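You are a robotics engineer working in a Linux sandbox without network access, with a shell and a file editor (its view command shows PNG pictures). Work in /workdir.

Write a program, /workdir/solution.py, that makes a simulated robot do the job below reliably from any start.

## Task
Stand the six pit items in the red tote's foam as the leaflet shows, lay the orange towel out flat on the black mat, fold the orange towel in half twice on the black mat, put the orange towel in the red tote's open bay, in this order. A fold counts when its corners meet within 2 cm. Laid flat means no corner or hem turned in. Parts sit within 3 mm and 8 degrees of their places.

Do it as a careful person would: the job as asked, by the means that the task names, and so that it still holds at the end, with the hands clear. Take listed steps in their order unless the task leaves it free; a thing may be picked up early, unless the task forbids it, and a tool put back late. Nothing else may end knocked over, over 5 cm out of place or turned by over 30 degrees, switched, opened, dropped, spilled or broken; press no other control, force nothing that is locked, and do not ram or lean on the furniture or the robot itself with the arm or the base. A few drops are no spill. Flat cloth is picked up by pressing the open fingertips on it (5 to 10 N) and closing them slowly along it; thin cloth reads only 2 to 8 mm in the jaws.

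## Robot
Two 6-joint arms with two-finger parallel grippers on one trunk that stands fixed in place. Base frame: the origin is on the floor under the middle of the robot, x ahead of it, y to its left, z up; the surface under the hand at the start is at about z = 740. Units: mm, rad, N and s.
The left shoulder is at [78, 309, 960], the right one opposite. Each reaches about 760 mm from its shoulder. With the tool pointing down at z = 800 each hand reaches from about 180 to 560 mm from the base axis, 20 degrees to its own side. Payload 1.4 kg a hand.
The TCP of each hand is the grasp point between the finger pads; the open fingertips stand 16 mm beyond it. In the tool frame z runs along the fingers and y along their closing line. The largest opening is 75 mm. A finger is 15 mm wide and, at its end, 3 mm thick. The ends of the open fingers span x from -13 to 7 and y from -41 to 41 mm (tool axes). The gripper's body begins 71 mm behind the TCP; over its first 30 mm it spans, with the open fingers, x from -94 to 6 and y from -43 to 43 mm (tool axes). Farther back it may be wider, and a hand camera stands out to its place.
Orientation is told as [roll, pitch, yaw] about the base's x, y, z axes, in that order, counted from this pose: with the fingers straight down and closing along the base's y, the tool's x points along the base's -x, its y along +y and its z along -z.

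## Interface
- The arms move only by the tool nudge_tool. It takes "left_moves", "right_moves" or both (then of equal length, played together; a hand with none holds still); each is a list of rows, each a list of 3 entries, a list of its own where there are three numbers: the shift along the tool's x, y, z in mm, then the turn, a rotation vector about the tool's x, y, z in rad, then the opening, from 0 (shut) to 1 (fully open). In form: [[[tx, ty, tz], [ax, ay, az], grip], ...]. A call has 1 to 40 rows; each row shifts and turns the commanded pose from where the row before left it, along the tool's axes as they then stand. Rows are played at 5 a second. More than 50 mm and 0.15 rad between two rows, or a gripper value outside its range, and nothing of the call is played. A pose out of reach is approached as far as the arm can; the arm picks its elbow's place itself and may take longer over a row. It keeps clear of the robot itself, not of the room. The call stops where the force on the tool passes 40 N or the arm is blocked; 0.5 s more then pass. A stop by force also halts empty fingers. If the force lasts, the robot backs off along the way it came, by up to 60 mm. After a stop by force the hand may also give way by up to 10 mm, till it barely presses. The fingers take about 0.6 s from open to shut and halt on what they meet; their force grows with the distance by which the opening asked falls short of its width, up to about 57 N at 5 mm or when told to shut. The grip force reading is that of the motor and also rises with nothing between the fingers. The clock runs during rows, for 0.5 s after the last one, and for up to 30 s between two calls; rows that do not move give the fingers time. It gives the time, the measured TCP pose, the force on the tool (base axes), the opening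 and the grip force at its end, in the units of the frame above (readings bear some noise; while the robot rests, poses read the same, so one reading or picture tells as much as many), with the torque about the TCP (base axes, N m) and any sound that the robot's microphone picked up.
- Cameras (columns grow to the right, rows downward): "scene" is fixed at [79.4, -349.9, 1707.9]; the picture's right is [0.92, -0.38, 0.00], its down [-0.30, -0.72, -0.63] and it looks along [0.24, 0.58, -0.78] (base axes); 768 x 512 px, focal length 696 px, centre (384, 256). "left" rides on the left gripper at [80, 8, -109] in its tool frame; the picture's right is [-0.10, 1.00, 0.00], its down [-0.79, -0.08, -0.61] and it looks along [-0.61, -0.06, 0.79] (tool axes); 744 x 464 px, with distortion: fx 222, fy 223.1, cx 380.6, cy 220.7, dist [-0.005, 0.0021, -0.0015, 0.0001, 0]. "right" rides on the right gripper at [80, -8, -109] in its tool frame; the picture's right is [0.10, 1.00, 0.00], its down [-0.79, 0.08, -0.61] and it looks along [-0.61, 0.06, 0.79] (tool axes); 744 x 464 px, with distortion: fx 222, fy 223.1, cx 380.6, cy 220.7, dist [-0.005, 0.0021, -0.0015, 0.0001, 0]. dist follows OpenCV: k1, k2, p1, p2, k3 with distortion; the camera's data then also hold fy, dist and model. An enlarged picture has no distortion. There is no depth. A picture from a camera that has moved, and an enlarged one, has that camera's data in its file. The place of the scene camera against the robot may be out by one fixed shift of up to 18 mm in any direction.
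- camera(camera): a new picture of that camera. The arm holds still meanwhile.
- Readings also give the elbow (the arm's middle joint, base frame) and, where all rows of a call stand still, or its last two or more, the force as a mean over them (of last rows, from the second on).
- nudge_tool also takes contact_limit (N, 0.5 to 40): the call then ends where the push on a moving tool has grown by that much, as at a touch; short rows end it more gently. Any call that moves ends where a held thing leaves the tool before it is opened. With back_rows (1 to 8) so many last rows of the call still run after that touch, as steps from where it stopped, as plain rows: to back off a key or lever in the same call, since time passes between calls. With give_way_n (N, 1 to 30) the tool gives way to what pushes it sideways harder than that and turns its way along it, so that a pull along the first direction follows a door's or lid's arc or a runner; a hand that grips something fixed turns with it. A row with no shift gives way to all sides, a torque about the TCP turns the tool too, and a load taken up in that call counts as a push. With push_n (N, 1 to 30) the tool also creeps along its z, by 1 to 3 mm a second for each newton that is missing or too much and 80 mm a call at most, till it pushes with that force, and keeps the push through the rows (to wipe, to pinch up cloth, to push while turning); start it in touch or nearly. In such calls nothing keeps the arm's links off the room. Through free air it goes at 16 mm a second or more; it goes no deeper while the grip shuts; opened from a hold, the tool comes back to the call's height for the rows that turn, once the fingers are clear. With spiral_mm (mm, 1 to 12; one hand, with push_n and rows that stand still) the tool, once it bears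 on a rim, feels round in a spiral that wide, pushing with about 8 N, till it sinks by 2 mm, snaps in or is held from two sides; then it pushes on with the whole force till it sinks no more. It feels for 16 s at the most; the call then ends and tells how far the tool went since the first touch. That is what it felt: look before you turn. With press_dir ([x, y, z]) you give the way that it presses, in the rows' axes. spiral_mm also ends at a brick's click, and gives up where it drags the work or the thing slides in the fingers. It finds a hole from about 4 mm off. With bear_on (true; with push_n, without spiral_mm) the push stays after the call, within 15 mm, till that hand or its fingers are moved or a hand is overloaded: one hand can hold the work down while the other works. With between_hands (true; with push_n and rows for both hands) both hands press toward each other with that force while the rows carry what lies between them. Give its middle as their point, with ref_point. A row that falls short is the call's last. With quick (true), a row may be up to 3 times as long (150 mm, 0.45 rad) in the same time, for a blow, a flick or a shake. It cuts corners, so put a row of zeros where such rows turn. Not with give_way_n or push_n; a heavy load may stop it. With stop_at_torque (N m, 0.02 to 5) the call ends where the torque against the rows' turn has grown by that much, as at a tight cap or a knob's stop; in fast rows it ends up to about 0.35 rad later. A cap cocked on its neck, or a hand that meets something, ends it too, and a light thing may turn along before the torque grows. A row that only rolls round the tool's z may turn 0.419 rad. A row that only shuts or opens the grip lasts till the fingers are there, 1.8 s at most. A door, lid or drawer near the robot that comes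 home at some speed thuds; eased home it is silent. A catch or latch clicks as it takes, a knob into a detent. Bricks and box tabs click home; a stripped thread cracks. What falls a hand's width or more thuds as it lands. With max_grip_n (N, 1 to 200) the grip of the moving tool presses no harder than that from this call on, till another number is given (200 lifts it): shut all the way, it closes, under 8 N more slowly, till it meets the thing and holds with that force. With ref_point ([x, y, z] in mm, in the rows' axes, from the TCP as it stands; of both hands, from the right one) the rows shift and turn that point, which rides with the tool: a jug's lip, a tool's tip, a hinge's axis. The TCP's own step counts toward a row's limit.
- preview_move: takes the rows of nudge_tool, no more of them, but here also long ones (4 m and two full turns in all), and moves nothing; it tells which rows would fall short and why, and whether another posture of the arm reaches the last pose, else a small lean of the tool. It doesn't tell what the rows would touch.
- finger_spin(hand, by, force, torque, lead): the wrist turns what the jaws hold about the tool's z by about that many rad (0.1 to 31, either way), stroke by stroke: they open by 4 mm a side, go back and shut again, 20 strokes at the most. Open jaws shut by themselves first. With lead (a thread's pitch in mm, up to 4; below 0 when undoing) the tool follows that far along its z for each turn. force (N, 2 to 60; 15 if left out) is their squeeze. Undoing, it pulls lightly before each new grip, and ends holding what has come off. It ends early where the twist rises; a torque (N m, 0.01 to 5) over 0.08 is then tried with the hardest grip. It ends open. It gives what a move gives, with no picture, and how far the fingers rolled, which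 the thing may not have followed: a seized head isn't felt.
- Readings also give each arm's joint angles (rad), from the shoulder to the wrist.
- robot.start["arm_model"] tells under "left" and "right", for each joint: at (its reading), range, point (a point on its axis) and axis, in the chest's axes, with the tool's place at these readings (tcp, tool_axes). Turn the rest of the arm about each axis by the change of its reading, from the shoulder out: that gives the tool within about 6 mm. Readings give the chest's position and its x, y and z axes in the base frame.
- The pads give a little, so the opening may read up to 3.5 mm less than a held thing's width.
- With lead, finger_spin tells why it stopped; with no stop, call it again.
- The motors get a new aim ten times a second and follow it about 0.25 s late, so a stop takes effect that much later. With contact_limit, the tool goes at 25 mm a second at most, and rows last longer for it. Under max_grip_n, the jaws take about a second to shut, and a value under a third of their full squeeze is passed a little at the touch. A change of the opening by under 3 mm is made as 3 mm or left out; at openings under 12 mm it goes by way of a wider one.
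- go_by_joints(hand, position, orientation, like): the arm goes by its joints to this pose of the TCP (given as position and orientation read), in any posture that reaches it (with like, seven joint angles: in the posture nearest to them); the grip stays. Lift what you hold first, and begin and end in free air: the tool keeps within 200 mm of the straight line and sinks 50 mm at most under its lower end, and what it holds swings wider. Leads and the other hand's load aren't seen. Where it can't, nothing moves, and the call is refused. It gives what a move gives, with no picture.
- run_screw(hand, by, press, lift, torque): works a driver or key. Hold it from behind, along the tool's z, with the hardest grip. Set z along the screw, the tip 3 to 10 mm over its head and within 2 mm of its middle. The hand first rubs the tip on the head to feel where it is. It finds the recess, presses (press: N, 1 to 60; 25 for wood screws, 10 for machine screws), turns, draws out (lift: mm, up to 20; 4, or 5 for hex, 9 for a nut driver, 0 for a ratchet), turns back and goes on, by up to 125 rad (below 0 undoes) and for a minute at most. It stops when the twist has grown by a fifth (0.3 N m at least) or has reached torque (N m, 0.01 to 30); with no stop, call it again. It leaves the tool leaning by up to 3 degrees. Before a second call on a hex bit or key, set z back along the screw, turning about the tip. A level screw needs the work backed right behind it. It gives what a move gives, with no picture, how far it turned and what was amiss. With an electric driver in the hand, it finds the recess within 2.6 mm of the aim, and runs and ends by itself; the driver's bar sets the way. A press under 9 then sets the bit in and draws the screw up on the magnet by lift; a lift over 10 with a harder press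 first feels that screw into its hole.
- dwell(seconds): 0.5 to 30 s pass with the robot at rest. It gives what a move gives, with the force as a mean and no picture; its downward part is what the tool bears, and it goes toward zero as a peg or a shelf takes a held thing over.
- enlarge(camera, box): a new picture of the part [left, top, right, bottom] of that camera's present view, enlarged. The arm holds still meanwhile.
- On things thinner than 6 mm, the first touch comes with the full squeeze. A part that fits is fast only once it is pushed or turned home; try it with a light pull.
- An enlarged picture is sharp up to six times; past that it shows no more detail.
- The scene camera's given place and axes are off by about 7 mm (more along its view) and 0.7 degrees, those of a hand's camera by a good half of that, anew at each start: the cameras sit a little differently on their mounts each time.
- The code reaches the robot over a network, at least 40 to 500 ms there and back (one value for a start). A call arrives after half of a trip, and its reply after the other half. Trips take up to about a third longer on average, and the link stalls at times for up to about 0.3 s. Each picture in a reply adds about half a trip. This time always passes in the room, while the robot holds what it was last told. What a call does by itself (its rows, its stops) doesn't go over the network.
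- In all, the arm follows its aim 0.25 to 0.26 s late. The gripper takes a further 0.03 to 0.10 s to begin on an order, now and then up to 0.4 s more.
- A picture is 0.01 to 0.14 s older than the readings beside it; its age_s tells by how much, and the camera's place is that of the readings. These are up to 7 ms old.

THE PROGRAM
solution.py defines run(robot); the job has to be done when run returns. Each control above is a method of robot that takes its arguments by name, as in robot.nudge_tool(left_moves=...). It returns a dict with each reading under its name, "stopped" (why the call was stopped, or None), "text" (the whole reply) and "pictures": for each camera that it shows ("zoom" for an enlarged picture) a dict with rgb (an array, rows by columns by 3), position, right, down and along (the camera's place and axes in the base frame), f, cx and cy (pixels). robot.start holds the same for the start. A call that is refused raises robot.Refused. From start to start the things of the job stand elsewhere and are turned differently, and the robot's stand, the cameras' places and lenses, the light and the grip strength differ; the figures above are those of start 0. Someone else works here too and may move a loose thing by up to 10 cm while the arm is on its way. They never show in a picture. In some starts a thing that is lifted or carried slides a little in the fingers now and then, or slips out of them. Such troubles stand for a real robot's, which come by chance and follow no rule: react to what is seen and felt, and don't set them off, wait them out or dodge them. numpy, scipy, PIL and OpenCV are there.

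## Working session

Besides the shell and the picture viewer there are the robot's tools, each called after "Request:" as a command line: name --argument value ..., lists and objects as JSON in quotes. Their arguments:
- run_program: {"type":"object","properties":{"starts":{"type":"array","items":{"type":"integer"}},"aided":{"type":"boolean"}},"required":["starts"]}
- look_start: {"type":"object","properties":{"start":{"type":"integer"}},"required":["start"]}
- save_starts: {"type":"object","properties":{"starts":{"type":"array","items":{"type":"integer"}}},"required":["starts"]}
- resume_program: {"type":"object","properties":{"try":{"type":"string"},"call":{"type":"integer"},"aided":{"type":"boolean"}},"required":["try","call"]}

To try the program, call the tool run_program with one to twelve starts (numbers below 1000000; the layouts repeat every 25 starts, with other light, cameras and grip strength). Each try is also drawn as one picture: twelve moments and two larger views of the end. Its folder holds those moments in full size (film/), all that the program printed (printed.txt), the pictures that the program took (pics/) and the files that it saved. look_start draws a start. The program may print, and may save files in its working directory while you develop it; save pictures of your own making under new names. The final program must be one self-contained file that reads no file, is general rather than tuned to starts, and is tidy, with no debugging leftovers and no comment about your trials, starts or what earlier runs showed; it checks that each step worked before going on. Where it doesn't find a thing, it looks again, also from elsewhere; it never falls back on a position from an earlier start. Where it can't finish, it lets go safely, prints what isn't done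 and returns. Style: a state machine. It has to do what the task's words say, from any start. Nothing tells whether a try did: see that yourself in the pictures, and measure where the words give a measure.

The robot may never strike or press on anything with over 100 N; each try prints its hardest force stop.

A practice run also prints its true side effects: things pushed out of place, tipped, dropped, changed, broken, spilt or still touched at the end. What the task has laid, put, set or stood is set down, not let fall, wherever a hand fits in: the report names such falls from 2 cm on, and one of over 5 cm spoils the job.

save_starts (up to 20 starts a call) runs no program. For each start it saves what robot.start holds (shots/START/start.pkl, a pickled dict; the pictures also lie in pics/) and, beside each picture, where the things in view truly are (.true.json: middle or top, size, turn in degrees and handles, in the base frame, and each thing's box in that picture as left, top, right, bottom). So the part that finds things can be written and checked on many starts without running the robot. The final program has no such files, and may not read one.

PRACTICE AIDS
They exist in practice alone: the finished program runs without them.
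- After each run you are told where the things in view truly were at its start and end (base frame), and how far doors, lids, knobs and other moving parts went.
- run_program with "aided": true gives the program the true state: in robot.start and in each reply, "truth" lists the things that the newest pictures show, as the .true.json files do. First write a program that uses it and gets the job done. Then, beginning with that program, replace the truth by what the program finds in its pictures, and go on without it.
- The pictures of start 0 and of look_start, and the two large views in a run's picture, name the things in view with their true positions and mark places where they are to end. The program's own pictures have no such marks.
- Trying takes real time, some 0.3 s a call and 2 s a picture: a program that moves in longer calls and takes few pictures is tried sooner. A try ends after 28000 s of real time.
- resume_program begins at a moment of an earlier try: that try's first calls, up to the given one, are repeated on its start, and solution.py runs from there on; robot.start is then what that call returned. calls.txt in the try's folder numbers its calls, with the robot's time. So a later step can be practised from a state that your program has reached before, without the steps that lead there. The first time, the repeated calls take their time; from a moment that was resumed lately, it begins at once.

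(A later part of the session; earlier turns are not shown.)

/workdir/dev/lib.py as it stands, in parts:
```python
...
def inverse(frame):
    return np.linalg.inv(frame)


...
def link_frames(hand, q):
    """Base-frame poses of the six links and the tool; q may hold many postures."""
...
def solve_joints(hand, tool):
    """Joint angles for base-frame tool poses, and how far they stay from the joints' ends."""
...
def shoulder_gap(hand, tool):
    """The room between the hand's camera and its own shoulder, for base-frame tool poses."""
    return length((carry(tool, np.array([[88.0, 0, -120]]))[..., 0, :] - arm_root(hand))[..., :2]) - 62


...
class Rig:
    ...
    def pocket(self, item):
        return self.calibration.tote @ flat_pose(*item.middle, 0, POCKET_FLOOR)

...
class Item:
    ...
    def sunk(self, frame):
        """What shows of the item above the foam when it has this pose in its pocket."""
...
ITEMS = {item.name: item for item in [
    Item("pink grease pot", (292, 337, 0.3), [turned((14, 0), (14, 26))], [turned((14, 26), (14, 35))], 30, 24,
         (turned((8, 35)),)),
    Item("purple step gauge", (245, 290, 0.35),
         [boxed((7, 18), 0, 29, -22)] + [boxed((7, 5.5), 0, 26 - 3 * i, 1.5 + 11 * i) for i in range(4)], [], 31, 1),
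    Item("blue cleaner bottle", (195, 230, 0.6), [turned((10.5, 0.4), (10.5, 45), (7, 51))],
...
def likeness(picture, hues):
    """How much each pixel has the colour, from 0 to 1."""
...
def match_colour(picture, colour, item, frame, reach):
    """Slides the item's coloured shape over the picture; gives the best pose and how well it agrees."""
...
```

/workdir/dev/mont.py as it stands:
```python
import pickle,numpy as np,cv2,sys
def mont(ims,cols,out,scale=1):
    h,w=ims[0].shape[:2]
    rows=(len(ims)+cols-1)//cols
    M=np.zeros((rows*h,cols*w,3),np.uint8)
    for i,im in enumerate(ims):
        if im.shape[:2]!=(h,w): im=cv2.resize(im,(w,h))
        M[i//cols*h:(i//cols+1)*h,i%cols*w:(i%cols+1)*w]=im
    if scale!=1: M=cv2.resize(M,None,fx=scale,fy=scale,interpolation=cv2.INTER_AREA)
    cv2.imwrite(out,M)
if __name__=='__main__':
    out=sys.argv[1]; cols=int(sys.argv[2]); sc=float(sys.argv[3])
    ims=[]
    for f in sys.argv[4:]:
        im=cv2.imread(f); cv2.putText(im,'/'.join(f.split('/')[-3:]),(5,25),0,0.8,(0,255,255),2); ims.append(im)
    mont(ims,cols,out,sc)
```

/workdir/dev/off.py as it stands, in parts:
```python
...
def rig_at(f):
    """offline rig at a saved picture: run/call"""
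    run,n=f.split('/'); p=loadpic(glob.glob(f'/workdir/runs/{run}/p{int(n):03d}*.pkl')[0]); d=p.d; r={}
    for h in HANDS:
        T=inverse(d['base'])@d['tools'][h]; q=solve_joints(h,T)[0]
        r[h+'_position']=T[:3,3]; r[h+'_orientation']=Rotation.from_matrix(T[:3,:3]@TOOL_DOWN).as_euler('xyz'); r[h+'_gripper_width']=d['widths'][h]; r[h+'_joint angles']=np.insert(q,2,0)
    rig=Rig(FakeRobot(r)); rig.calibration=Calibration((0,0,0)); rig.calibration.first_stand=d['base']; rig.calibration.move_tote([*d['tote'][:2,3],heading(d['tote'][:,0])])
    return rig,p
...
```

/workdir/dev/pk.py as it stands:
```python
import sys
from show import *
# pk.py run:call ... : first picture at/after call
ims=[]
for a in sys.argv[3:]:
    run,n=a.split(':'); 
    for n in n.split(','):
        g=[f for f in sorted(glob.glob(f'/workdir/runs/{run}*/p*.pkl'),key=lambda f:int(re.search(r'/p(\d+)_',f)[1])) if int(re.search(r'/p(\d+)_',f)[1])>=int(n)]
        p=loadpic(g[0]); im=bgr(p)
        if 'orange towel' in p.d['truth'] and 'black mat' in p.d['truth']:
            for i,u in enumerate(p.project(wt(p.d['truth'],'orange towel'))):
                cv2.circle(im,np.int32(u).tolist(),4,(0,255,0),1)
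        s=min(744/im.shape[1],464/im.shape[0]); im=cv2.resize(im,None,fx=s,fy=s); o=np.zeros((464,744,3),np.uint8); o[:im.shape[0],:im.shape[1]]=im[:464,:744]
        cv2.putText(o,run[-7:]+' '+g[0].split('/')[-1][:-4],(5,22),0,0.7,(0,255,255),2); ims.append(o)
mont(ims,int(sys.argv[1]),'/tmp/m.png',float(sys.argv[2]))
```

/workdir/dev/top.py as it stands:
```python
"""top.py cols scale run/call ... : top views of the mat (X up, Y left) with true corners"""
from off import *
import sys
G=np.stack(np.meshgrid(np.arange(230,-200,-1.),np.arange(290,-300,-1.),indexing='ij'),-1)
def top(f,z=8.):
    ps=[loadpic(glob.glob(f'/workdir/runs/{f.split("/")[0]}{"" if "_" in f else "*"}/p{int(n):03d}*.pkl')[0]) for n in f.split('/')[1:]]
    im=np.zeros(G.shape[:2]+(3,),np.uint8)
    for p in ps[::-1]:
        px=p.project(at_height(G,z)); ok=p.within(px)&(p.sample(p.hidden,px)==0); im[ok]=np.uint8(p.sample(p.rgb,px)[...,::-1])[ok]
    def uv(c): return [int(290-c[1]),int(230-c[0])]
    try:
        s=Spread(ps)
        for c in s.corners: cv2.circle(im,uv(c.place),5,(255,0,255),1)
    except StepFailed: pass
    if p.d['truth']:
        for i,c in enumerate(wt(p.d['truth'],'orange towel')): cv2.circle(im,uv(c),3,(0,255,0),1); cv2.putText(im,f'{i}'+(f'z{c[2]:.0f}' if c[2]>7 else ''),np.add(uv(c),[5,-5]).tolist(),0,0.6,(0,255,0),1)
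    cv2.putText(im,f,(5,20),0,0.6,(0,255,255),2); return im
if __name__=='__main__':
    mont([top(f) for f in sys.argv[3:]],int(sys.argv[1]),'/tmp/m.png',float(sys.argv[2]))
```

```bash
cd /workdir/dev; sed -n '/\[271\]/,$p' ../runs/087_start136/log.txt | grep -v "fix " | head -14 | cut -c1-200; grep -n "def likeness" -A22 ../src/20_picture.py ../src/35_finding.py | cut -d- -f3- | head -30; grep -n "def match_colour" -A32 ../src/35_finding.py | cut -d- -f2-; grep -n "hues\|Item(" ../src/*.py | head -20 | cut -c1-200; python3 pk.py 4 0.55 087_start128:41,266,271,291
```

```text
  [271] nudge_tool lx3 p[402.6, 550.5, 878.1] F[-2.7, -1.4, -1.6] w47.7 g0.1 quick=False t=441.9 real=0.8  
STATE inspect   call 271 real 1211
  [272] nudge_tool lx8 p[307.0, 375.3, 1047.6] F[2.3, 1.1, 1.3] w0.0 g43.6 quick=False t=444.5 real=1.4  
  [273] camera camera=left t=None real=1.8  
  [274] enlarge camera=left box=[185, 0, 498, 195] t=None real=1.5  ['2.37 times; it has an f, cx and cy of its own']
Setback: the left arm does not reach.
STATE recover   call 274 real 1217
  [275] nudge_tool lx3 p[307.1, 375.2, 1047.6] F[0.1, 0.3, 0.1] w50.0 g0.1  t=447.6 real=1.1  
Setback: the left arm does not reach.
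STATE recover   call 275 real 1218
Setback: the left arm does not reach.
STATE recover   call 275 real 1218
Setback: the left arm does not reach.
STATE recover   call 275 real 1218
../src/35_finding.py:73:def likeness(picture, hues):
    """How much each pixel has the colour, from 0 to 1."""
    hue, saturation, value = cv2.split(cv2.cvtColor(cv2.GaussianBlur(picture.rgb, (0, 0), 0.8), cv2.COLOR_RGB2HSV))
    if not hues:
        mat = picture.project(at_height(np.random.default_rng(0).uniform(-1, 1, (3000, 2)) * MAT_HALF, 0.0))
        mat = picture.sample(value, mat)[picture.shows(mat)]
        dark = np.percentile(mat, 35) if len(mat) > 20 else 50
        return np.float32(np.clip((value * (1 - saturation) - dark) / (20 + 1.2 * dark) - 0.3, 0, 1) * (saturation < 0.4))
    first, last, least = hues
    return np.float32(((hue > first) & (hue < last)) * np.clip((saturation - least) / 0.12 + 0.5, 0, 1)
                      * np.clip(saturation * value / 10 - 0.8, 0, 1))


def silhouette(picture, item, frame):
    """Points of the item on its visible outline, and the outline's normals in the picture."""
    parts = item.coloured + item.dark
    hulls = []
    for part in parts:
        pixels = picture.project(carry(frame, part))
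        order = cv2.convexHull(np.float32(pixels), returnPoints=False).ravel()
        order = np.r_[order, order[0]]
        hulls.append((part[order], pixels[order], unit(np.diff(pixels[order], axis=0))[:, ::-1] * [1, -1]))
    ranges = [length(carry(frame, part).mean(0) - picture.eye) for part in parts]
141:def match_colour(picture, colour, item, frame, reach):
    """Slides the item's coloured shape over the picture; gives the best pose and how well it agrees."""
    middle = carry(frame, np.vstack(item.coloured)).mean(0)
    at = picture.project(middle)
    step = max(1.0, picture.focal[0] / max(picture.depth(middle), 40))
    parts = [(carry(frame, part), i >= len(item.dark)) for i, part in enumerate([*item.dark, *item.coloured, *item.labels])]
    half = int(min(abs(picture.project(carry(frame, item.points)) - at).max() / step, 90)) + 5
    shape = np.zeros((2 * half + 1,) * 2, np.uint8)
    for points, coloured in sorted(parts, key=lambda part: -length(part[0].mean(0) - picture.eye)):
        corners = np.int32(((picture.project(points) - at) / step + half) * 16)
        cv2.fillConvexPoly(shape, cv2.convexHull(corners), int(coloured), shift=4)
    rim = cv2.dilate(shape, np.ones((9, 9))) - shape
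    pixels = at + step * (np.moveaxis(np.indices((2 * (half + reach) + 1,) * 2)[::-1], 0, -1) - half - reach)
    window = picture.sample(colour, pixels)
    glare = (picture.sample(picture.rgb, pixels).max(-1) > 240) & (window < 0.5)
    seen = np.float32(picture.shows(pixels) & ~glare)
    window *= seen
    inside, around, area = (cv2.matchTemplate(image, np.float32(mask), cv2.TM_CCORR)
                            for image, mask in ((window, shape), (window, rim), (seen, shape)))
    agreement = inside / (0.6 * area + 0.4 * shape.sum() + 1.5 * around + 1)
    best = np.unravel_index(agreement.argmax(), agreement.shape)
    found = picture.on_plane(at + step * (np.array(best[::-1]) - reach), middle[2])
    return agreement[best], shifted(frame, found - middle)


def ground_height(tote, place):
    """Height of the surface under a place: mat, foam or bay."""
    local = carry(inverse(tote), at_height(place, 0.0)[None])[0, :2]
    if (abs(local - FOAM_MIDDLE) < FOAM_HALF + 3).all():
        return FOAM_TOP
    return BAY_FLOOR if (abs(local) < TOTE_HALF).all() else 0.0


../src/35_finding.py:20:    hues: tuple         # degrees, then the least saturation; empty for white
../src/35_finding.py:59:    Item("pink grease pot", (292, 337, 0.3), [turned((14, 0), (14, 26))], [turned((14, 26), (14, 35))], 30, 24,
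../src/35_finding.py:61:    Item("purple step gauge", (245, 290, 0.35),
../src/35_finding.py:63:    Item("blue cleaner bottle", (195, 230, 0.6), [turned((10.5, 0.4), (10.5, 45), (7, 51))],
../src/35_finding.py:65:    Item("yellow oil bottle", (35, 66, 0.5), [turned((13, 0.4), (13, 51), (9.3, 56))],
../src/35_finding.py:67:    Item("green battery tin", (120, 185, 0.35),
../src/35_finding.py:69:    Item("clear wheel tube", (), [turned((16, 0), (16, 5)), turned((16, 43), (16, 48))],
../src/35_finding.py:73:def likeness(picture, hues):
../src/35_finding.py:76:    if not hues:
../src/35_finding.py:81:    first, last, least = hues
../src/35_finding.py:176:    colour = likeness(picture, item.hues)
../src/35_finding.py:180:        spots = colour_spots(picture, colour, heights.mean() if item.hues else heights.max() - 2, 30)
../src/35_finding.py:181:        for spot in spots[:3 if item.hues else 8]:
../src/40_items.py:288:        coloured = not item.hues or match_colour(picture, likeness(picture, item.hues), sunk, seat, 2)[0] > 0.06
```

View /tmp/m.png

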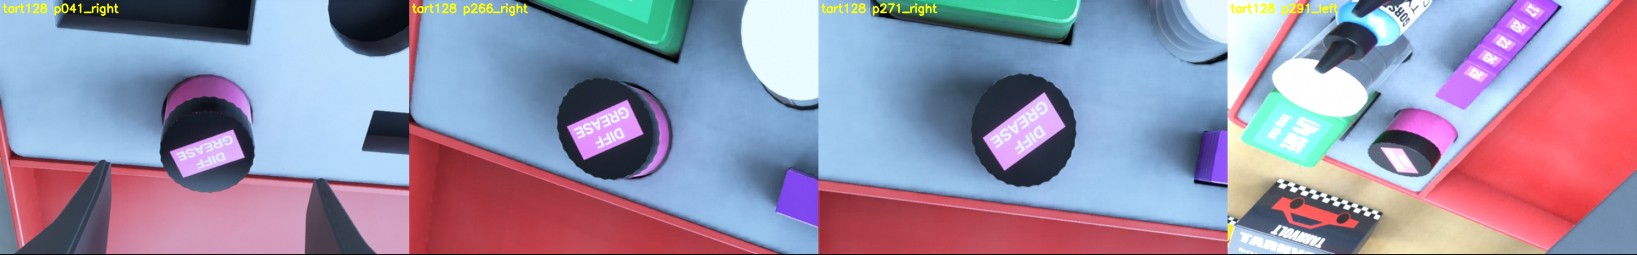

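```bash
cd /workdir/dev; sed -n '/\[254\]/,$p' ../runs/087_start136/log.txt | grep  "fix \|camera" | head -24 | cut -c1-200; cat ../src/25_station.py; python3 pk.py 2 0.7 087_start136:273,274
```

```text
  [254] camera camera=left t=None real=3.3  
     fix left 138 1.00 d [ 0.1 -0.   0.2] [-0.   0.7  0.2] sd [0.6 0.6 0.5] tote [  -5.8  -393.33    0.01]
  [255] enlarge camera=left box=[279, 0, 568, 180] t=None real=2.5  ['2.57 times; it has an f, cx and cy of its own']
     fix left 58 1.00 d [ 0.  0. -0.] [0.2 0.2 0.1] sd [0.6 0.6 0.4] tote [  -5.81 -393.33    0.01]
  [257] camera camera=left t=None real=2.1  
     fix left 164 1.00 d [-0.1 -0.  -0.2] [-0.2  0.  -0.2] sd [0.5 0.5 0.4] tote [  -5.81 -393.38    0.01]
  [258] enlarge camera=left box=[259, 69, 554, 252] t=None real=2.1  ['2.52 times; it has an f, cx and cy of its own']
     fix left 56 1.00 d [-0.  0. -0.] [ 0.1  0.  -0.1] sd [0.4 0.5 0.4] tote [  -5.81 -393.38    0.01]
  [260] camera camera=left t=None real=2.5  
     fix left 56 1.00 d [-0.1 -0.2 -0.1] [ 0.9 -0.3  0.3] sd [0.7 0.7 0.7] tote [  -5.81 -393.38    0.01]
  [262] camera camera=left t=None real=1.5  
     fix left 46 1.00 d [-0. -0.  0.] [0.1 0.  0.4] sd [0.7 0.8 0.8] tote [  -5.81 -393.38    0.01]
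  [273] camera camera=left t=None real=1.8  
     fix left 146 1.00 d [-0.  -0.1  0.1] [0.2 0.2 0. ] sd [0.6 0.6 0.4] tote [  -5.82 -393.39    0.01]
  [274] enlarge camera=left box=[185, 0, 498, 195] t=None real=1.5  ['2.37 times; it has an f, cx and cy of its own']
     fix left 95 1.00 d [-0.  0.  0.] [ 0.1  0.2 -0.1] sd [0.5 0.6 0.4] tote [  -5.82 -393.39    0.01]
# ---------------------------------------------------------------- the mat, the tote and the calibration

MAT_HALF = np.array([165.0, 230.0])
MAT_CORNERS = at_height(np.array([(1, 1), (-1, 1), (-1, -1), (1, -1)]) * MAT_HALF, 0.0)
MAT_LINE_HALF = np.array([157.15, 222.0])
MAT_HEIGHT = 742.0
TOTE_HALF = np.array([150.0, 130.0])
TOTE_BESIDE_MAT = np.array([-10.0, -390.0])
RIM_TOP, FOAM_TOP, POCKET_FLOOR, BAY_FLOOR = 26.0, 24.0, 12.0, 2.0
BAY_MIDDLE, BAY_HALF = np.array([46.5, 0.0]), np.array([100.0, 127.0])
FOAM_MIDDLE, FOAM_HALF = np.array([-102.0, 0.0]), np.array([45.0, 126.8])
POCKET_GAP = 0.7
# Middle in the tote's frame, then the radius or the half sides of what belongs there.
POCKETS = {"pink grease pot": ((-78, -60), (14,)), "purple step gauge": ((-78, 35), (7, 40)),
           "blue cleaner bottle": ((-120, 42), (10.5,)), "yellow oil bottle": ((-120, 92), (13,)),
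           "green battery tin": ((-120, -78), (16, 28)), "clear wheel tube": ((-120, -12), (16,))}
RED_LINE, TOTE_RIM, FOAM_EDGE, POCKET_RIM, POCKET_FOOT = range(5)


def ring(count):
    angles = np.arange(count) * 2 * np.pi / count
    return np.column_stack([np.cos(angles), np.sin(angles)])


def outline(half, spacing, inset=0.0):
    """Points and outward normals round a circle (one half size) or a rectangle (two)."""
    if len(half) == 1:
        normals = ring(int(2 * np.pi * half[0] / spacing))
        return normals * half[0], normals
    points, normals = [], []
    for normal in ring(4).round():
        along = normal[::-1]
        end = abs(along @ half) - inset
        for t in np.linspace(-end, end, max(2, int(2 * end / spacing))):
            points.append(normal * half + t * along)
            normals.append(normal)
    return np.array(points), np.array(normals)


def station_model(filled):
    """Edge points, their outward normals and kinds; all but the red line are in the tote's frame."""
    parts = [(RED_LINE, (0, 0), 0.1, outline(MAT_LINE_HALF, 9, 8)),
             (TOTE_RIM, (0, 0), RIM_TOP, outline(TOTE_HALF, 12, 14)),
             (FOAM_EDGE, FOAM_MIDDLE, FOAM_TOP + 0.8, outline(FOAM_HALF, 9, 10))]
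    for name, (middle, half) in POCKETS.items():
        if name not in filled:
            edge = outline(np.add(half, POCKET_GAP), 4.5, 4)
            parts += [(POCKET_RIM, middle, FOAM_TOP, edge), (POCKET_FOOT, middle, POCKET_FLOOR, edge)]
    return (np.vstack([at_height(edge[0] + middle, z) for _, middle, z, edge in parts]),
            np.vstack([at_height(edge[1], 0.0) for *_, edge in parts]),
            np.concatenate([np.full(len(edge[0]), kind) for kind, *_, edge in parts]))


def station_edges(picture, tote, model, change):
    """The station's edges as the camera, moved by change[:6], sees them with the tote moved by the rest."""
    def placed(d, points, kinds):
        return np.where((kinds == RED_LINE)[:, None], points, carry(flat_pose(*(tote + d[6:])), points))

    local, outward, kinds = model
    frame = twisted(picture.frame, change)
    points = placed(change, local, kinds)
    outward = placed(change, local + outward, kinds) - points
    normals, scale = image_normals(lambda p: picture.project(p, frame), points, np.cross(UP, outward), outward)
    view = frame[:3, 3] - points
    facing = np.sum(view * outward, 1) / view[:, 2]
    seen = picture.shows(picture.project(points, frame)) & (scale > 0.12)
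    seen &= (kinds != TOTE_RIM) | (facing < 0)
    seen &= (kinds != POCKET_RIM) | (facing > 0.02)
    seen &= (kinds != POCKET_FOOT) | ((facing * scale < -0.35) & (length(view[:, :2]) < 0.7 * view[:, 2]))
    local, kinds, scale = local[seen], kinds[seen], scale[seen]

    def respond(pixels, directions, steps):
        red = picture.profiles(picture.red, pixels, directions, steps)
        grey = picture.profiles(picture.grey, pixels, directions, steps)
        strength = rise(np.where((kinds >= POCKET_RIM)[:, None], grey, red))
        strength[kinds == TOTE_RIM] *= -1
        widths = np.where(kinds == RED_LINE, np.clip(np.rint(scale * 4), 2, 24), 0)
        for width in set(widths) - {0}:
            strength[widths == width] = -2.5 * width ** 2 * gaussian_filter1d(red[widths == width], width, order=2)
        return strength

    return [Edges(lambda d: picture.project(placed(d, local, kinds), twisted(picture.frame, d)),
                  normals[seen], respond, np.maximum(1.0, scale * np.where(kinds == FOAM_EDGE, 0.9, 0.45)))]


def finger_edges(picture, mount, opening, change):
    """The straight edges of both fingers, as seen from the camera's mount moved by change."""
    lines = np.array([[(6.5, 2.3, 8.3), (6.5, 6.1, -13)], [(6.5, 7.3, -17), (6.5, 17.0, -40)],
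                      [(2, 0, 16), (-5, 0, 16)], [(-7.8, 0, 14.65), (-27.8, 0, -7.25)]])
    share = np.linspace(0, 1, 12)[:, None, None]
    points = (lines[:, 0] + share * (lines[:, 1] - lines[:, 0])).reshape(-1, 3) + [0, opening / 2, 0]
    tangents = np.tile(unit(lines[:, 1] - lines[:, 0]), (len(share), 1))
    points, tangents = (np.vstack([rows, rows * [1, -1, 1]]) for rows in (points, tangents))
    frame = twisted(mount, change)
    seen = picture.within(picture.project(points, frame))
    normals, _ = image_normals(lambda p: picture.project(p, frame), points[seen], tangents[seen], UP)
    return [Edges(lambda d: picture.project(points[seen], twisted(mount, d)), normals,
                  lambda *where: any_step(picture, *where), max(1.0, picture.focal[0] / 500))]


def station_guesses(picture):
    """Likely poses (x, y, yaw) of the mat in the base frame, from where the picture is red."""
    cell, half = 8.0, 72
    x, y = np.meshgrid(np.arange(-450, 1400, cell), np.arange(-1200, 1200, cell), indexing="ij")
    pixels = picture.project(np.stack([x, y, np.full_like(x, MAT_HEIGHT + 8)], -1), picture.stated)
    inside = picture.within(pixels)
    line = cv2.morphologyEx(cv2.GaussianBlur(picture.red, (0, 0), 0.8), cv2.MORPH_TOPHAT, np.ones((9, 9)))
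    line = cv2.dilate(np.float32((line > 16) & (picture.red > 0)), np.ones((5, 5)))
    area, line = (np.float32(picture.sample(image, pixels) * inside) for image in (picture.is_red, line))
    line = cv2.GaussianBlur(line, (0, 0), 1.5)
    grid = (np.moveaxis(np.indices((2 * half + 1,) * 2), 0, -1) - half) * cell
    found = []
    for yaw in np.radians(np.arange(-100, 100, 4)):
        local = grid @ turn_about(2, yaw)[:2, :2]
        off_line = (abs(local) - MAT_LINE_HALF).max(-1)
        off_bay = (abs(local - TOTE_BESIDE_MAT - BAY_MIDDLE) - BAY_HALF).max(-1)
        score = 0
        for image, on, off in ((line, abs(off_line) < 6, abs(abs(off_line) - 35) < 6),
                               (area, off_bay < 0, abs(off_bay - 35) < 20)):
            score = score + cv2.matchTemplate(image, np.float32(on / on.sum() - off / off.sum()), cv2.TM_CCORR)
        i, j = np.unravel_index(score.argmax(), score.shape)
        found.append((score[i, j], x[i + half, 0], y[0, j + half], yaw))
    return [guess[1:] for guess in sorted(found, reverse=True)[:3]]


def tote_guess(picture, last):
    """The tote's pose (x, y, yaw), near its last one, at which the bay best covers what is red."""
    cell, half, reach = 6.0, 36, 20
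    grid = (np.moveaxis(np.indices((2 * (half + reach) + 1,) * 2), 0, -1) - half - reach) * cell
    pixels = picture.project(at_height(grid + last[:2], RIM_TOP))
    red = np.float32((2 * picture.sample(picture.is_red, pixels) - 1) * picture.shows(pixels))
    shifts, found = grid[half:-half, half:-half].reshape(-1, 2), []
    for turn in np.arange(-0.5, 0.51, 0.05):
        local = grid[reach:-reach, reach:-reach] @ turn_about(2, last[2] + turn)[:2, :2]
        bay = np.float32((abs(local - BAY_MIDDLE) < BAY_HALF + 3).all(-1))
        score = cv2.matchTemplate(red, bay, cv2.TM_CCORR).ravel() - 0.05 * length(shifts) - 10 * abs(turn)
        found.append((score.max(), *shifts[score.argmax()], turn))
    return last + max(found)[1:]


class Calibration:
    """Kalman filter over the robot's stand, the tote's place, the cameras' mounts and the arms' errors."""

    JOINT_AXES = (2, 1, 1, 1, 0, 2)
    LINK_MASSES = (0, 1.5, 1.0, 0.5, 0.4, 0.7)
    PLAY = np.r_[[0.002] * 3, [0.004] * 3, [0.5] * 3]

    def __init__(self, mat, gaze=UP):
        links = [np.r_[np.where(np.arange(3) == axis, 0.025, 0.004), [1.2] * 3] for axis in self.JOINT_AXES]
        doubts = {"stand": [0.002, 0.002, 0.06, 25, 25, 3], "tote": [6, 6, 0.02], "scene": [0.009] * 3 + [12] * 3}
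        for hand in HANDS:
            doubts[hand, "links"] = np.r_[np.concatenate(links), [0.004] * 6, [0.004] * 6]
            doubts[hand, "play"] = self.PLAY
            doubts[hand, "mount"] = [0.005] * 3 + [3.0] * 3
        ends = np.cumsum([len(doubt) for doubt in doubts.values()])
        self.part = {name: slice(end - len(doubt), end) for (name, doubt), end in zip(doubts.items(), ends)}
        self.cov = np.diag(np.concatenate(list(doubts.values())) ** 2)
        self.mean = np.zeros(len(self.cov))
        self.mean[self.part["tote"]] = [*TOTE_BESIDE_MAT, 0]
        self.first_stand = inverse(flat_pose(*mat, MAT_HEIGHT))
        self.last_seen = {hand: np.zeros(6) for hand in HANDS}
        self.gaze = gaze
        self.settled = False

    def __getitem__(self, name):
        return self.mean[self.part[name]]

    @property
    def base(self):
        """The base frame's pose in the world."""
        return twisted(np.eye(4), self["stand"]) @ self.first_stand

    @property
    def tote(self):
        return flat_pose(*self["tote"])

    def mount(self, hand):
        return twisted(camera_mount(hand), self[hand, "mount"])

    def error_slopes(self, hand, q):
        """How the link errors (offsets, sag, backlash) and the passing play twist the tool, in base axes."""
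        frames = link_frames(hand, q)
        places = np.array([frame[:3, 3] for frame in frames])
        middles = (places[:-1] + places[1:]) / 2
        links, joints, loads = [], [], []
        for i, (frame, axis) in enumerate(zip(frames, self.JOINT_AXES)):
            turn = frame[:3, :3]
            links.append(np.block([[turn, np.zeros((3, 3))], [np.cross(turn.T, places[6] - places[i]).T, turn]]))
            joints.append(links[-1][:, axis])
            loads.append(np.cross(self.LINK_MASSES[i:] @ (middles[i:] - places[i]), UP) @ turn[:, axis] / 100)
        joints, loads = np.array(joints).T, np.array(loads)
        return (np.hstack(links + [joints * loads, joints * np.tanh(loads / 0.15)]),
                np.hstack([joints, np.eye(6)[:, 3:]]))

    def play_left(self, hand, q):
        return np.exp(-length(q - self.last_seen[hand]) / 1.5 - 0.03)

    def error(self, hand, q):
        links, play = self.error_slopes(hand, q)
        return links @ self[hand, "links"] + play @ self[hand, "play"] * self.play_left(hand, q) / np.exp(-0.03)

    def true_pose(self, hand, read, q):
        return self.base @ twisted(read, self.error(hand, q))

    def reading_for(self, hand, tool):
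        """What the arm reads when its tool truly is at this world pose."""
        wanted = read = inverse(self.base) @ tool
        for _ in range(2):
            read = twisted(wanted, -self.error(hand, solve_joints(hand, read)[0]))
        return read

    def slope(self, name):
        return np.eye(len(self.mean))[self.part[name]]

    def absorb(self, slope, fit):
        prior = slope @ self.cov @ slope.T
        gain = np.linalg.solve(prior, slope @ self.cov).T
        self.mean += gain @ fit.change
        self.cov -= gain @ (prior - fit.cov) @ gain.T
        self.cov = (self.cov + self.cov.T) / 2

    def loosen(self, name, doubt):
        self.cov[self.part[name], self.part[name]] += np.diag(np.square(doubt))

    def move_tote(self, place):
        self.mean[self.part["tote"]] = place
        self.loosen("tote", [6, 6, 0.04])

    def see_fingers(self, picture, opening):
        slope = self.slope((picture.camera, "mount"))
        mount = self.mount(picture.camera)
        fit = fit_edges(lambda d: finger_edges(picture, mount, opening, d), slope @ self.cov @ slope.T)
        if fit.share > 0.7:
            self.absorb(slope, fit)
        return fit.share > 0.7

    def camera_frame(self, picture, read, q):
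        """The camera's world pose, and the slope of its twist against the filter's state."""
        def lever(turn, origin):
            return np.block([[turn, np.zeros((3, 3))], [np.cross(turn.T, frame[:3, 3] - origin).T, turn]])

        name, base = picture.camera, self.base
        if name == "scene":
            frame = base @ twisted(picture.stated, self["scene"])
            slope = lever(base[:3, :3], frame[:3, 3]) @ self.slope("scene")
        else:
            tool = self.true_pose(name, read, q)
            frame = tool @ self.mount(name)
            links, play = self.error_slopes(name, q)
            slope = (lever(base[:3, :3], tool[:3, 3])
                     @ (links @ self.slope((name, "links")) + play @ self.slope((name, "play")))
                     + lever(tool[:3, :3], frame[:3, 3]) @ self.slope((name, "mount")))
        return frame, slope + lever(np.eye(3), self["stand"][3:]) @ self.slope("stand")

    def see_station(self, picture, read=None, q=None, filled=()):
        """Matches the mat and the tote in the picture, learns from it and sets the picture's pose."""
        if picture.camera != "scene":
            kept, part = self.play_left(picture.camera, q), self.part[picture.camera, "play"]
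            self.mean[part] *= kept
            self.cov[part] *= kept
            self.cov[:, part] *= kept
            self.loosen((picture.camera, "play"), self.PLAY * np.sqrt(1 - kept ** 2))
            self.last_seen[picture.camera] = q
        else:
            self.loosen("scene", np.repeat([0.002, 1.5], 3) * (1 + 8 * length(picture.stated[:3, 2] - self.gaze)))
            self.gaze = picture.stated[:3, 2]
        picture.frame, slope = self.camera_frame(picture, read, q)
        slope = np.vstack([slope, self.slope("tote")])
        model = station_model(filled)

        def match(tote, doubt):
            cov = slope @ self.cov @ slope.T + np.diag(np.r_[np.zeros(6), doubt] ** 2)
            return fit_edges(lambda d: station_edges(picture, tote, model, d), cov)

        fit = match(self["tote"], np.zeros(3))
        if self.settled and fit.share < 0.7:
            for guess, doubt in (self["tote"].copy(), [40, 40, 0.15]), (tote_guess(picture, self["tote"]), [12, 12, 0.06]):
                moved = guess + match(guess, doubt).change[6:]
                second = match(moved, [6, 6, 0.04])
                if second.share > 0.75 and second.matched > max(45, fit.matched + 30):
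                    self.move_tote(moved)
                    fit = second
                    break
        surprise = fit.change @ np.linalg.solve(slope @ self.cov @ slope.T, fit.change)
        picture.locked = fit.matched >= np.clip(3 * surprise, 25, 60) and fit.share > 0.45
        picture.merit = fit.matched * fit.share
        if picture.locked:
            self.absorb(slope, fit)
            picture.frame = twisted(picture.frame, fit.change)
        return fit


def find_mat(pictures):
    """The mat's rough pose in the base frame, from the best match of the station in any of the pictures."""
    best, most = None, 50
    for picture in pictures:
        for guess in station_guesses(picture):
            calibration = Calibration(guess)
            picture.frame = calibration.base @ picture.stated
            doubt = np.r_[[0.025 if picture.camera == "scene" else 0.05] * 3, [12] * 3, 8, 8, 0.02]
            model = station_model(())
            fit = fit_edges(lambda d: station_edges(picture, calibration["tote"], model, d), np.diag(doubt ** 2))
            merit = fit.matched * fit.share * (2 if picture.camera == "scene" else 1)
            if merit > most:
                best, most = guess, merit
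    return best
```

View /tmp/m.png

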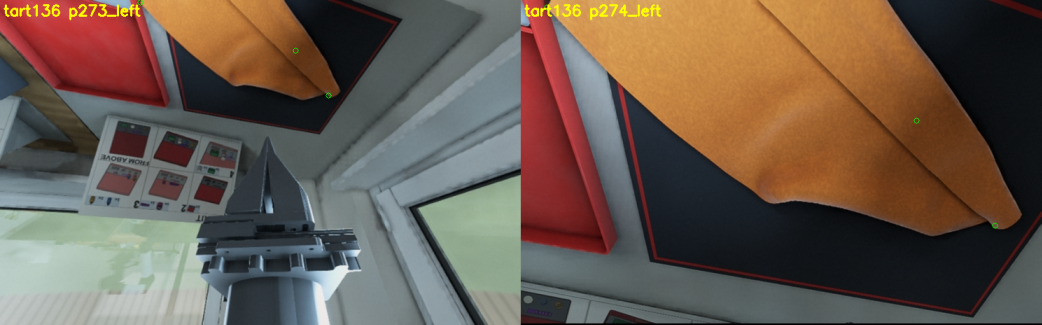

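```bash
cd /workdir/dev; cat > t_.py <<'EOF'
from off import *
q=np.array([-0.45,-0.55,2.15,1.2,np.pi/2,0]); T=link_frames('left',q)[6]; print(shoulder_gap('left',T),solve_joints('left',T))
for q1,q2,q3 in((-0.45,2.05,1.15),(-0.5,2.1,1.05),(-0.4,2.0,1.2)):
    q=np.array([-0.45,q1,q2,q3,np.pi/2,0]); T=link_frames('left',q)[6]; print(shoulder_gap('left',T),T[:3,3])
rig,p=rig_at('087_start136/273'); print((inverse(p.d['base'])@p.d['tools']['left'])[:3,3],'read 307.0, 375.3, 1047.6')
for n in (41,266,271):
    rig,p=rig_at(f'087_start128/{n}'); it=ITEMS['pink grease pot']; seat=rig.pocket(it)
    print([match_colour(p,likeness(p,h),it.sunk(seat),seat,2)[0] for h in (it.hues,(it.hues[0]-10,it.hues[1],it.hues[2]/2))])
EOF
python3 t_.py; grep -n "camera=left" -B1 ../runs/087_start136/log.txt | grep nudge | head -3 | cut -c1-120; grep -B3 "does not reach" ../runs/087_start136/log.txt | head -14 | cut -c1-200
```

```text
-17.41619885895542 (array([-0.45      , -0.55      ,  2.15      ,  1.2       ,  1.57079633, -0.        ]), np.float64(-0.17416198858955417))
13.72250644229166 [ 242.66509071  388.23729738 1011.635623  ]
18.495586152975577 [ 253.34263705  393.39514023 1011.88878407]
17.766787209254858 [ 242.68354663  388.2462126  1014.82512857]
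[ 327.41228531  381.17046146 1045.06062464] read 307.0, 375.3, 1047.6
[np.float64(0.35537210743133035), np.float64(0.4517755894808135)]
[np.float64(3.939413537958794e-19), np.float64(0.4318579461399039)]
[np.float64(3.521585815088318e-18), np.float64(0.2168233963529238)]
33-  [10] nudge_tool lx4 p[404.3, 290.6, 906.4] F[-2.5, 0.0, 0.9] w75.0 g0.1 quick=False t=11.0 real=2.5  
54-  [18] nudge_tool lx11 p[480.5, 298.0, 822.5] F[1.9, 1.0, 0.7] w75.0 g0.0 quick=False t=25.0 real=4.6  
72-  [31] nudge_tool lx31 p[301.0, -26.9, 853.2] F[-0.4, 0.2, -1.0] w27.2 g30.9 quick=False t=49.4 real=8.6  
STATE choose clear wheel tube (array([ 169., -218.,   24.]), -65.0, 7) call 189 real 633
PLAN clear wheel tube right lean 7.44 7.5 w 32 True [ -85.19 -303.14   24.01] [-0. -0.  1.] -> [-126.23 -406.47   12.  ] [-0. -0.  1.] 0.2
STATE hover clear wheel tube (array([ 169., -218.,   24.]), -65.0, 7) call 189 real 633
Setback: the left arm does not reach.
--
STATE choose clear wheel tube (array([ 169., -218.,   24.]), -65.0, 7) call 189 real 633
PLAN clear wheel tube right lean 7.44 7.5 w 32 True [ -85.19 -303.14   24.01] [-0. -0.  1.] -> [-126.23 -406.47   12.  ] [-0. -0.  1.] 0.21
STATE hover clear wheel tube (array([ 169., -218.,   24.]), -65.0, 7) call 189 real 633
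Setback: the left arm does not reach.
--
     fix left 146 1.00 d [-0.  -0.1  0.1] [0.2 0.2 0. ] sd [0.6 0.6 0.4] tote [  -5.82 -393.39    0.01]
  [274] enlarge camera=left box=[185, 0, 498, 195] t=None real=1.5  ['2.37 times; it has an f, cx and cy of its own']
     fix left 95 1.00 d [-0.  0.  0.] [ 0.1  0.2 -0.1] sd [0.5 0.6 0.4] tote [  -5.82 -393.39    0.01]
Setback: the left arm does not reach.
```

```bash
cd /workdir/dev; python3 t_land.py 084 | cut -c1-120 | tail -62; ls ../runs/087_start134/film | tr '\n' ' '; python3 seq.py 7 0.45 087_start138 087_start145:0-12
```

```text
clear  116 curl    6 out -152 087_start145 330 draw_out 321.94 159.0 397.0 0.57
clear  118 curl   48 out  -59 087_start142 631 draw_out 273.9 157.0 394.0 0.59
clear  119 curl   35 out -126 087_start126 333 draw_out 324.86 156.0 386.0 0.71
clear  121 curl   49 out   78 087_start140 599 draw_out 205.66 274.0 404.0 0.66
clear  123 curl   21 out -118 084_start104 275 draw_out 344.58 177.0 375.0 0.68
clear  135 curl   97 out    1 087_start125 292 lay_out 341.72 130.0 350.0 0.39
clear  137 curl  -51 out  -95 084_start121 433 draw_out 423.9 133.0 385.0 0.6
clear  138 curl   62 out  -60 084_start104 493 draw_out 202.01 257.0 386.0 0.69
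clear  146 curl   82 out -156 084_start107 489 draw_out 314.82 129.0 411.0 0.37
clear  148 curl  -85 out  -46 087_start129 359 draw_out 274.0 152.0 401.0 0.46
clear  152 curl  -18 out  -71 084_start107 432 draw_out 402.73 118.0 344.0 0.58
clear  160 curl   67 out -170 087_start140 740 draw_out 428.13 85.0 407.0 0.52
clear  161 curl  110 out -151 084_start107 304 draw_out 450.5 84.0 410.0 0.47
clear  163 curl   55 out -158 087_start129 259 draw_out 450.22 82.0 387.0 0.51
clear  164 curl   32 out -177 084_start104 473 draw_out 454.29 81.0 400.0 0.43
clear  171 curl   28 out  -89 084_start106 620 draw_out 403.39 99.0 397.0 0.53
clear  171 curl   35 out   98 087_start142 403 draw_out 313.07 129.0 358.0 0.63
clear  171 curl   41 out -143 084_start107 613 draw_out 454.65 144.0 398.0 0.63
clear  175 curl   50 out -123 087_start140 447 draw_out 409.74 140.0 375.0 0.64
clear  179 curl   64 out  -24 087_start125 259 lay_out 353.38 86.0 343.0 0.38
clear  180 curl  -10 out   32 084_start104 591 draw_out 261.67 240.0 394.0 0.54
clear  181 curl   76 out -209 087_start142 574 draw_out 426.58 64.0 398.0 0.54
clear  181 curl   79 out -204 084_start102 394 draw_out 439.04 64.0 406.0 0.56
clear  182 curl   58 out  -25 087_start125 292 lay_out 341.72 83.0 350.0 0.39
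clear  183 curl  -22 out  -48 084_start107 489 draw_out 314.82 92.0 411.0 0.37
clear  184 curl  -15 out -120 087_start138 430 draw_out 321.79 116.0 349.0 0.53
clear  184 curl   17 out -123 084_start104 544 draw_out 309.57 116.0 408.0 0.54
clear  190 curl  -79 out  -30 084_start104 224 draw_out 347.06 85.0 393.0 0.53
clear  190 curl   61 out -126 084_start100 238 draw_out 317.36 85.0 391.0 0.26
clear  192 curl   44 out -218 084_start104 521 draw_out 453.04 53.0 402.0 0.44
clear  194 curl   29 out   78 084_start104 307 draw_out 248.7 226.0 383.0 0.66
clear  195 curl   42 out    6 084_start121 376 draw_out 240.58 225.0 390.0 0.55
clear  206 curl  -13 out   66 084_start121 376 draw_out 240.58 214.0 390.0 0.55
clear  206 curl   33 out    0 087_start140 658 draw_out 255.75 214.0 406.0 0.62
clear  207 curl  -37 out -197 087_start143 388 draw_out 444.09 38.0 405.0 0.69
clear  210 curl   59 out    3 087_start125 394 draw_out 389.52 105.0 372.0 0.78
clear  216 curl  -17 out   72 084_start120 338 draw_out 196.32 224.0 400.0 0.44
clear  219 curl   -7 out   45 084_start100 293 draw_out 136.16 221.0 360.0 0.32
clear  229 curl  -44 out  -50 087_start145 305 draw_out 280.27 71.0 389.0 0.55
clear  229 curl   38 out   35 087_start140 658 draw_out 255.75 191.0 406.0 0.62
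clear  232 curl   25 out  -50 084_start104 591 draw_out 261.67 188.0 394.0 0.54
clear  237 curl   75 out  -95 087_start129 303 draw_out 241.95 158.0 386.0 0.31
clear  238 curl  -12 out  -44 084_start100 293 draw_out 136.16 202.0 360.0 0.32
clear  245 curl    3 out   -3 084_start109 709 lay_out 333.16 20.0 402.0 0.61
clear  247 curl    0 out   32 084_start100 238 draw_out 317.36 28.0 391.0 0.26
clear  252 curl  -48 out   -1 087_start129 224 draw_out 328.41 23.0 402.0 0.6
clear  262 curl    8 out -149 087_start140 688 draw_out 423.22 8.0 405.0 0.54
clear  264 curl   25 out  -89 087_start138 466 draw_out 312.2 36.0 402.0 0.67
clear  266 curl   40 out   -3 087_start129 303 draw_out 241.95 129.0 386.0 0.31
clear  273 curl -167 out  -80 087_start129 638 draw_out 280.9 27.0 393.0 0.55
clear  317 curl -201 out -125 087_start129 434 draw_out 386.96 -2.0 417.0 0.83
clear  369 curl   17 out  -20 087_start145 231 draw_out 218.78 51.0 397.0 0.41
clear  388 curl  -78 out  -68 087_start138 712 draw_out 168.57 7.0 427.0 0.32
clear  419 curl   52 out   11 084_start109 822 draw_out 259.12 46.0 399.0 0.52
clear  422 curl   26 out  -44 084_start120 338 draw_out 196.32 18.0 400.0 0.44
-200 0 0/0 0/0 0/0 0/0
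0 25 1/1 0/2 2/3 0/0
25 50 11/15 26/31 11/16 5/8
50 75 6/9 16/19 20/23 16/23
75 100 3/5 11/14 12/16 8/10
100 140 6/10 8/9 5/11 5/11
140 400 7/15 3/11 0/9 5/25
00_0s.png 01_17s.png 02_55s.png 03_86s.png 04_108s.png 05_154s.png 06_198s.png 07_280s.png 08_349s.png 09_436s.png 10_606s.png 11_655s.png 
```

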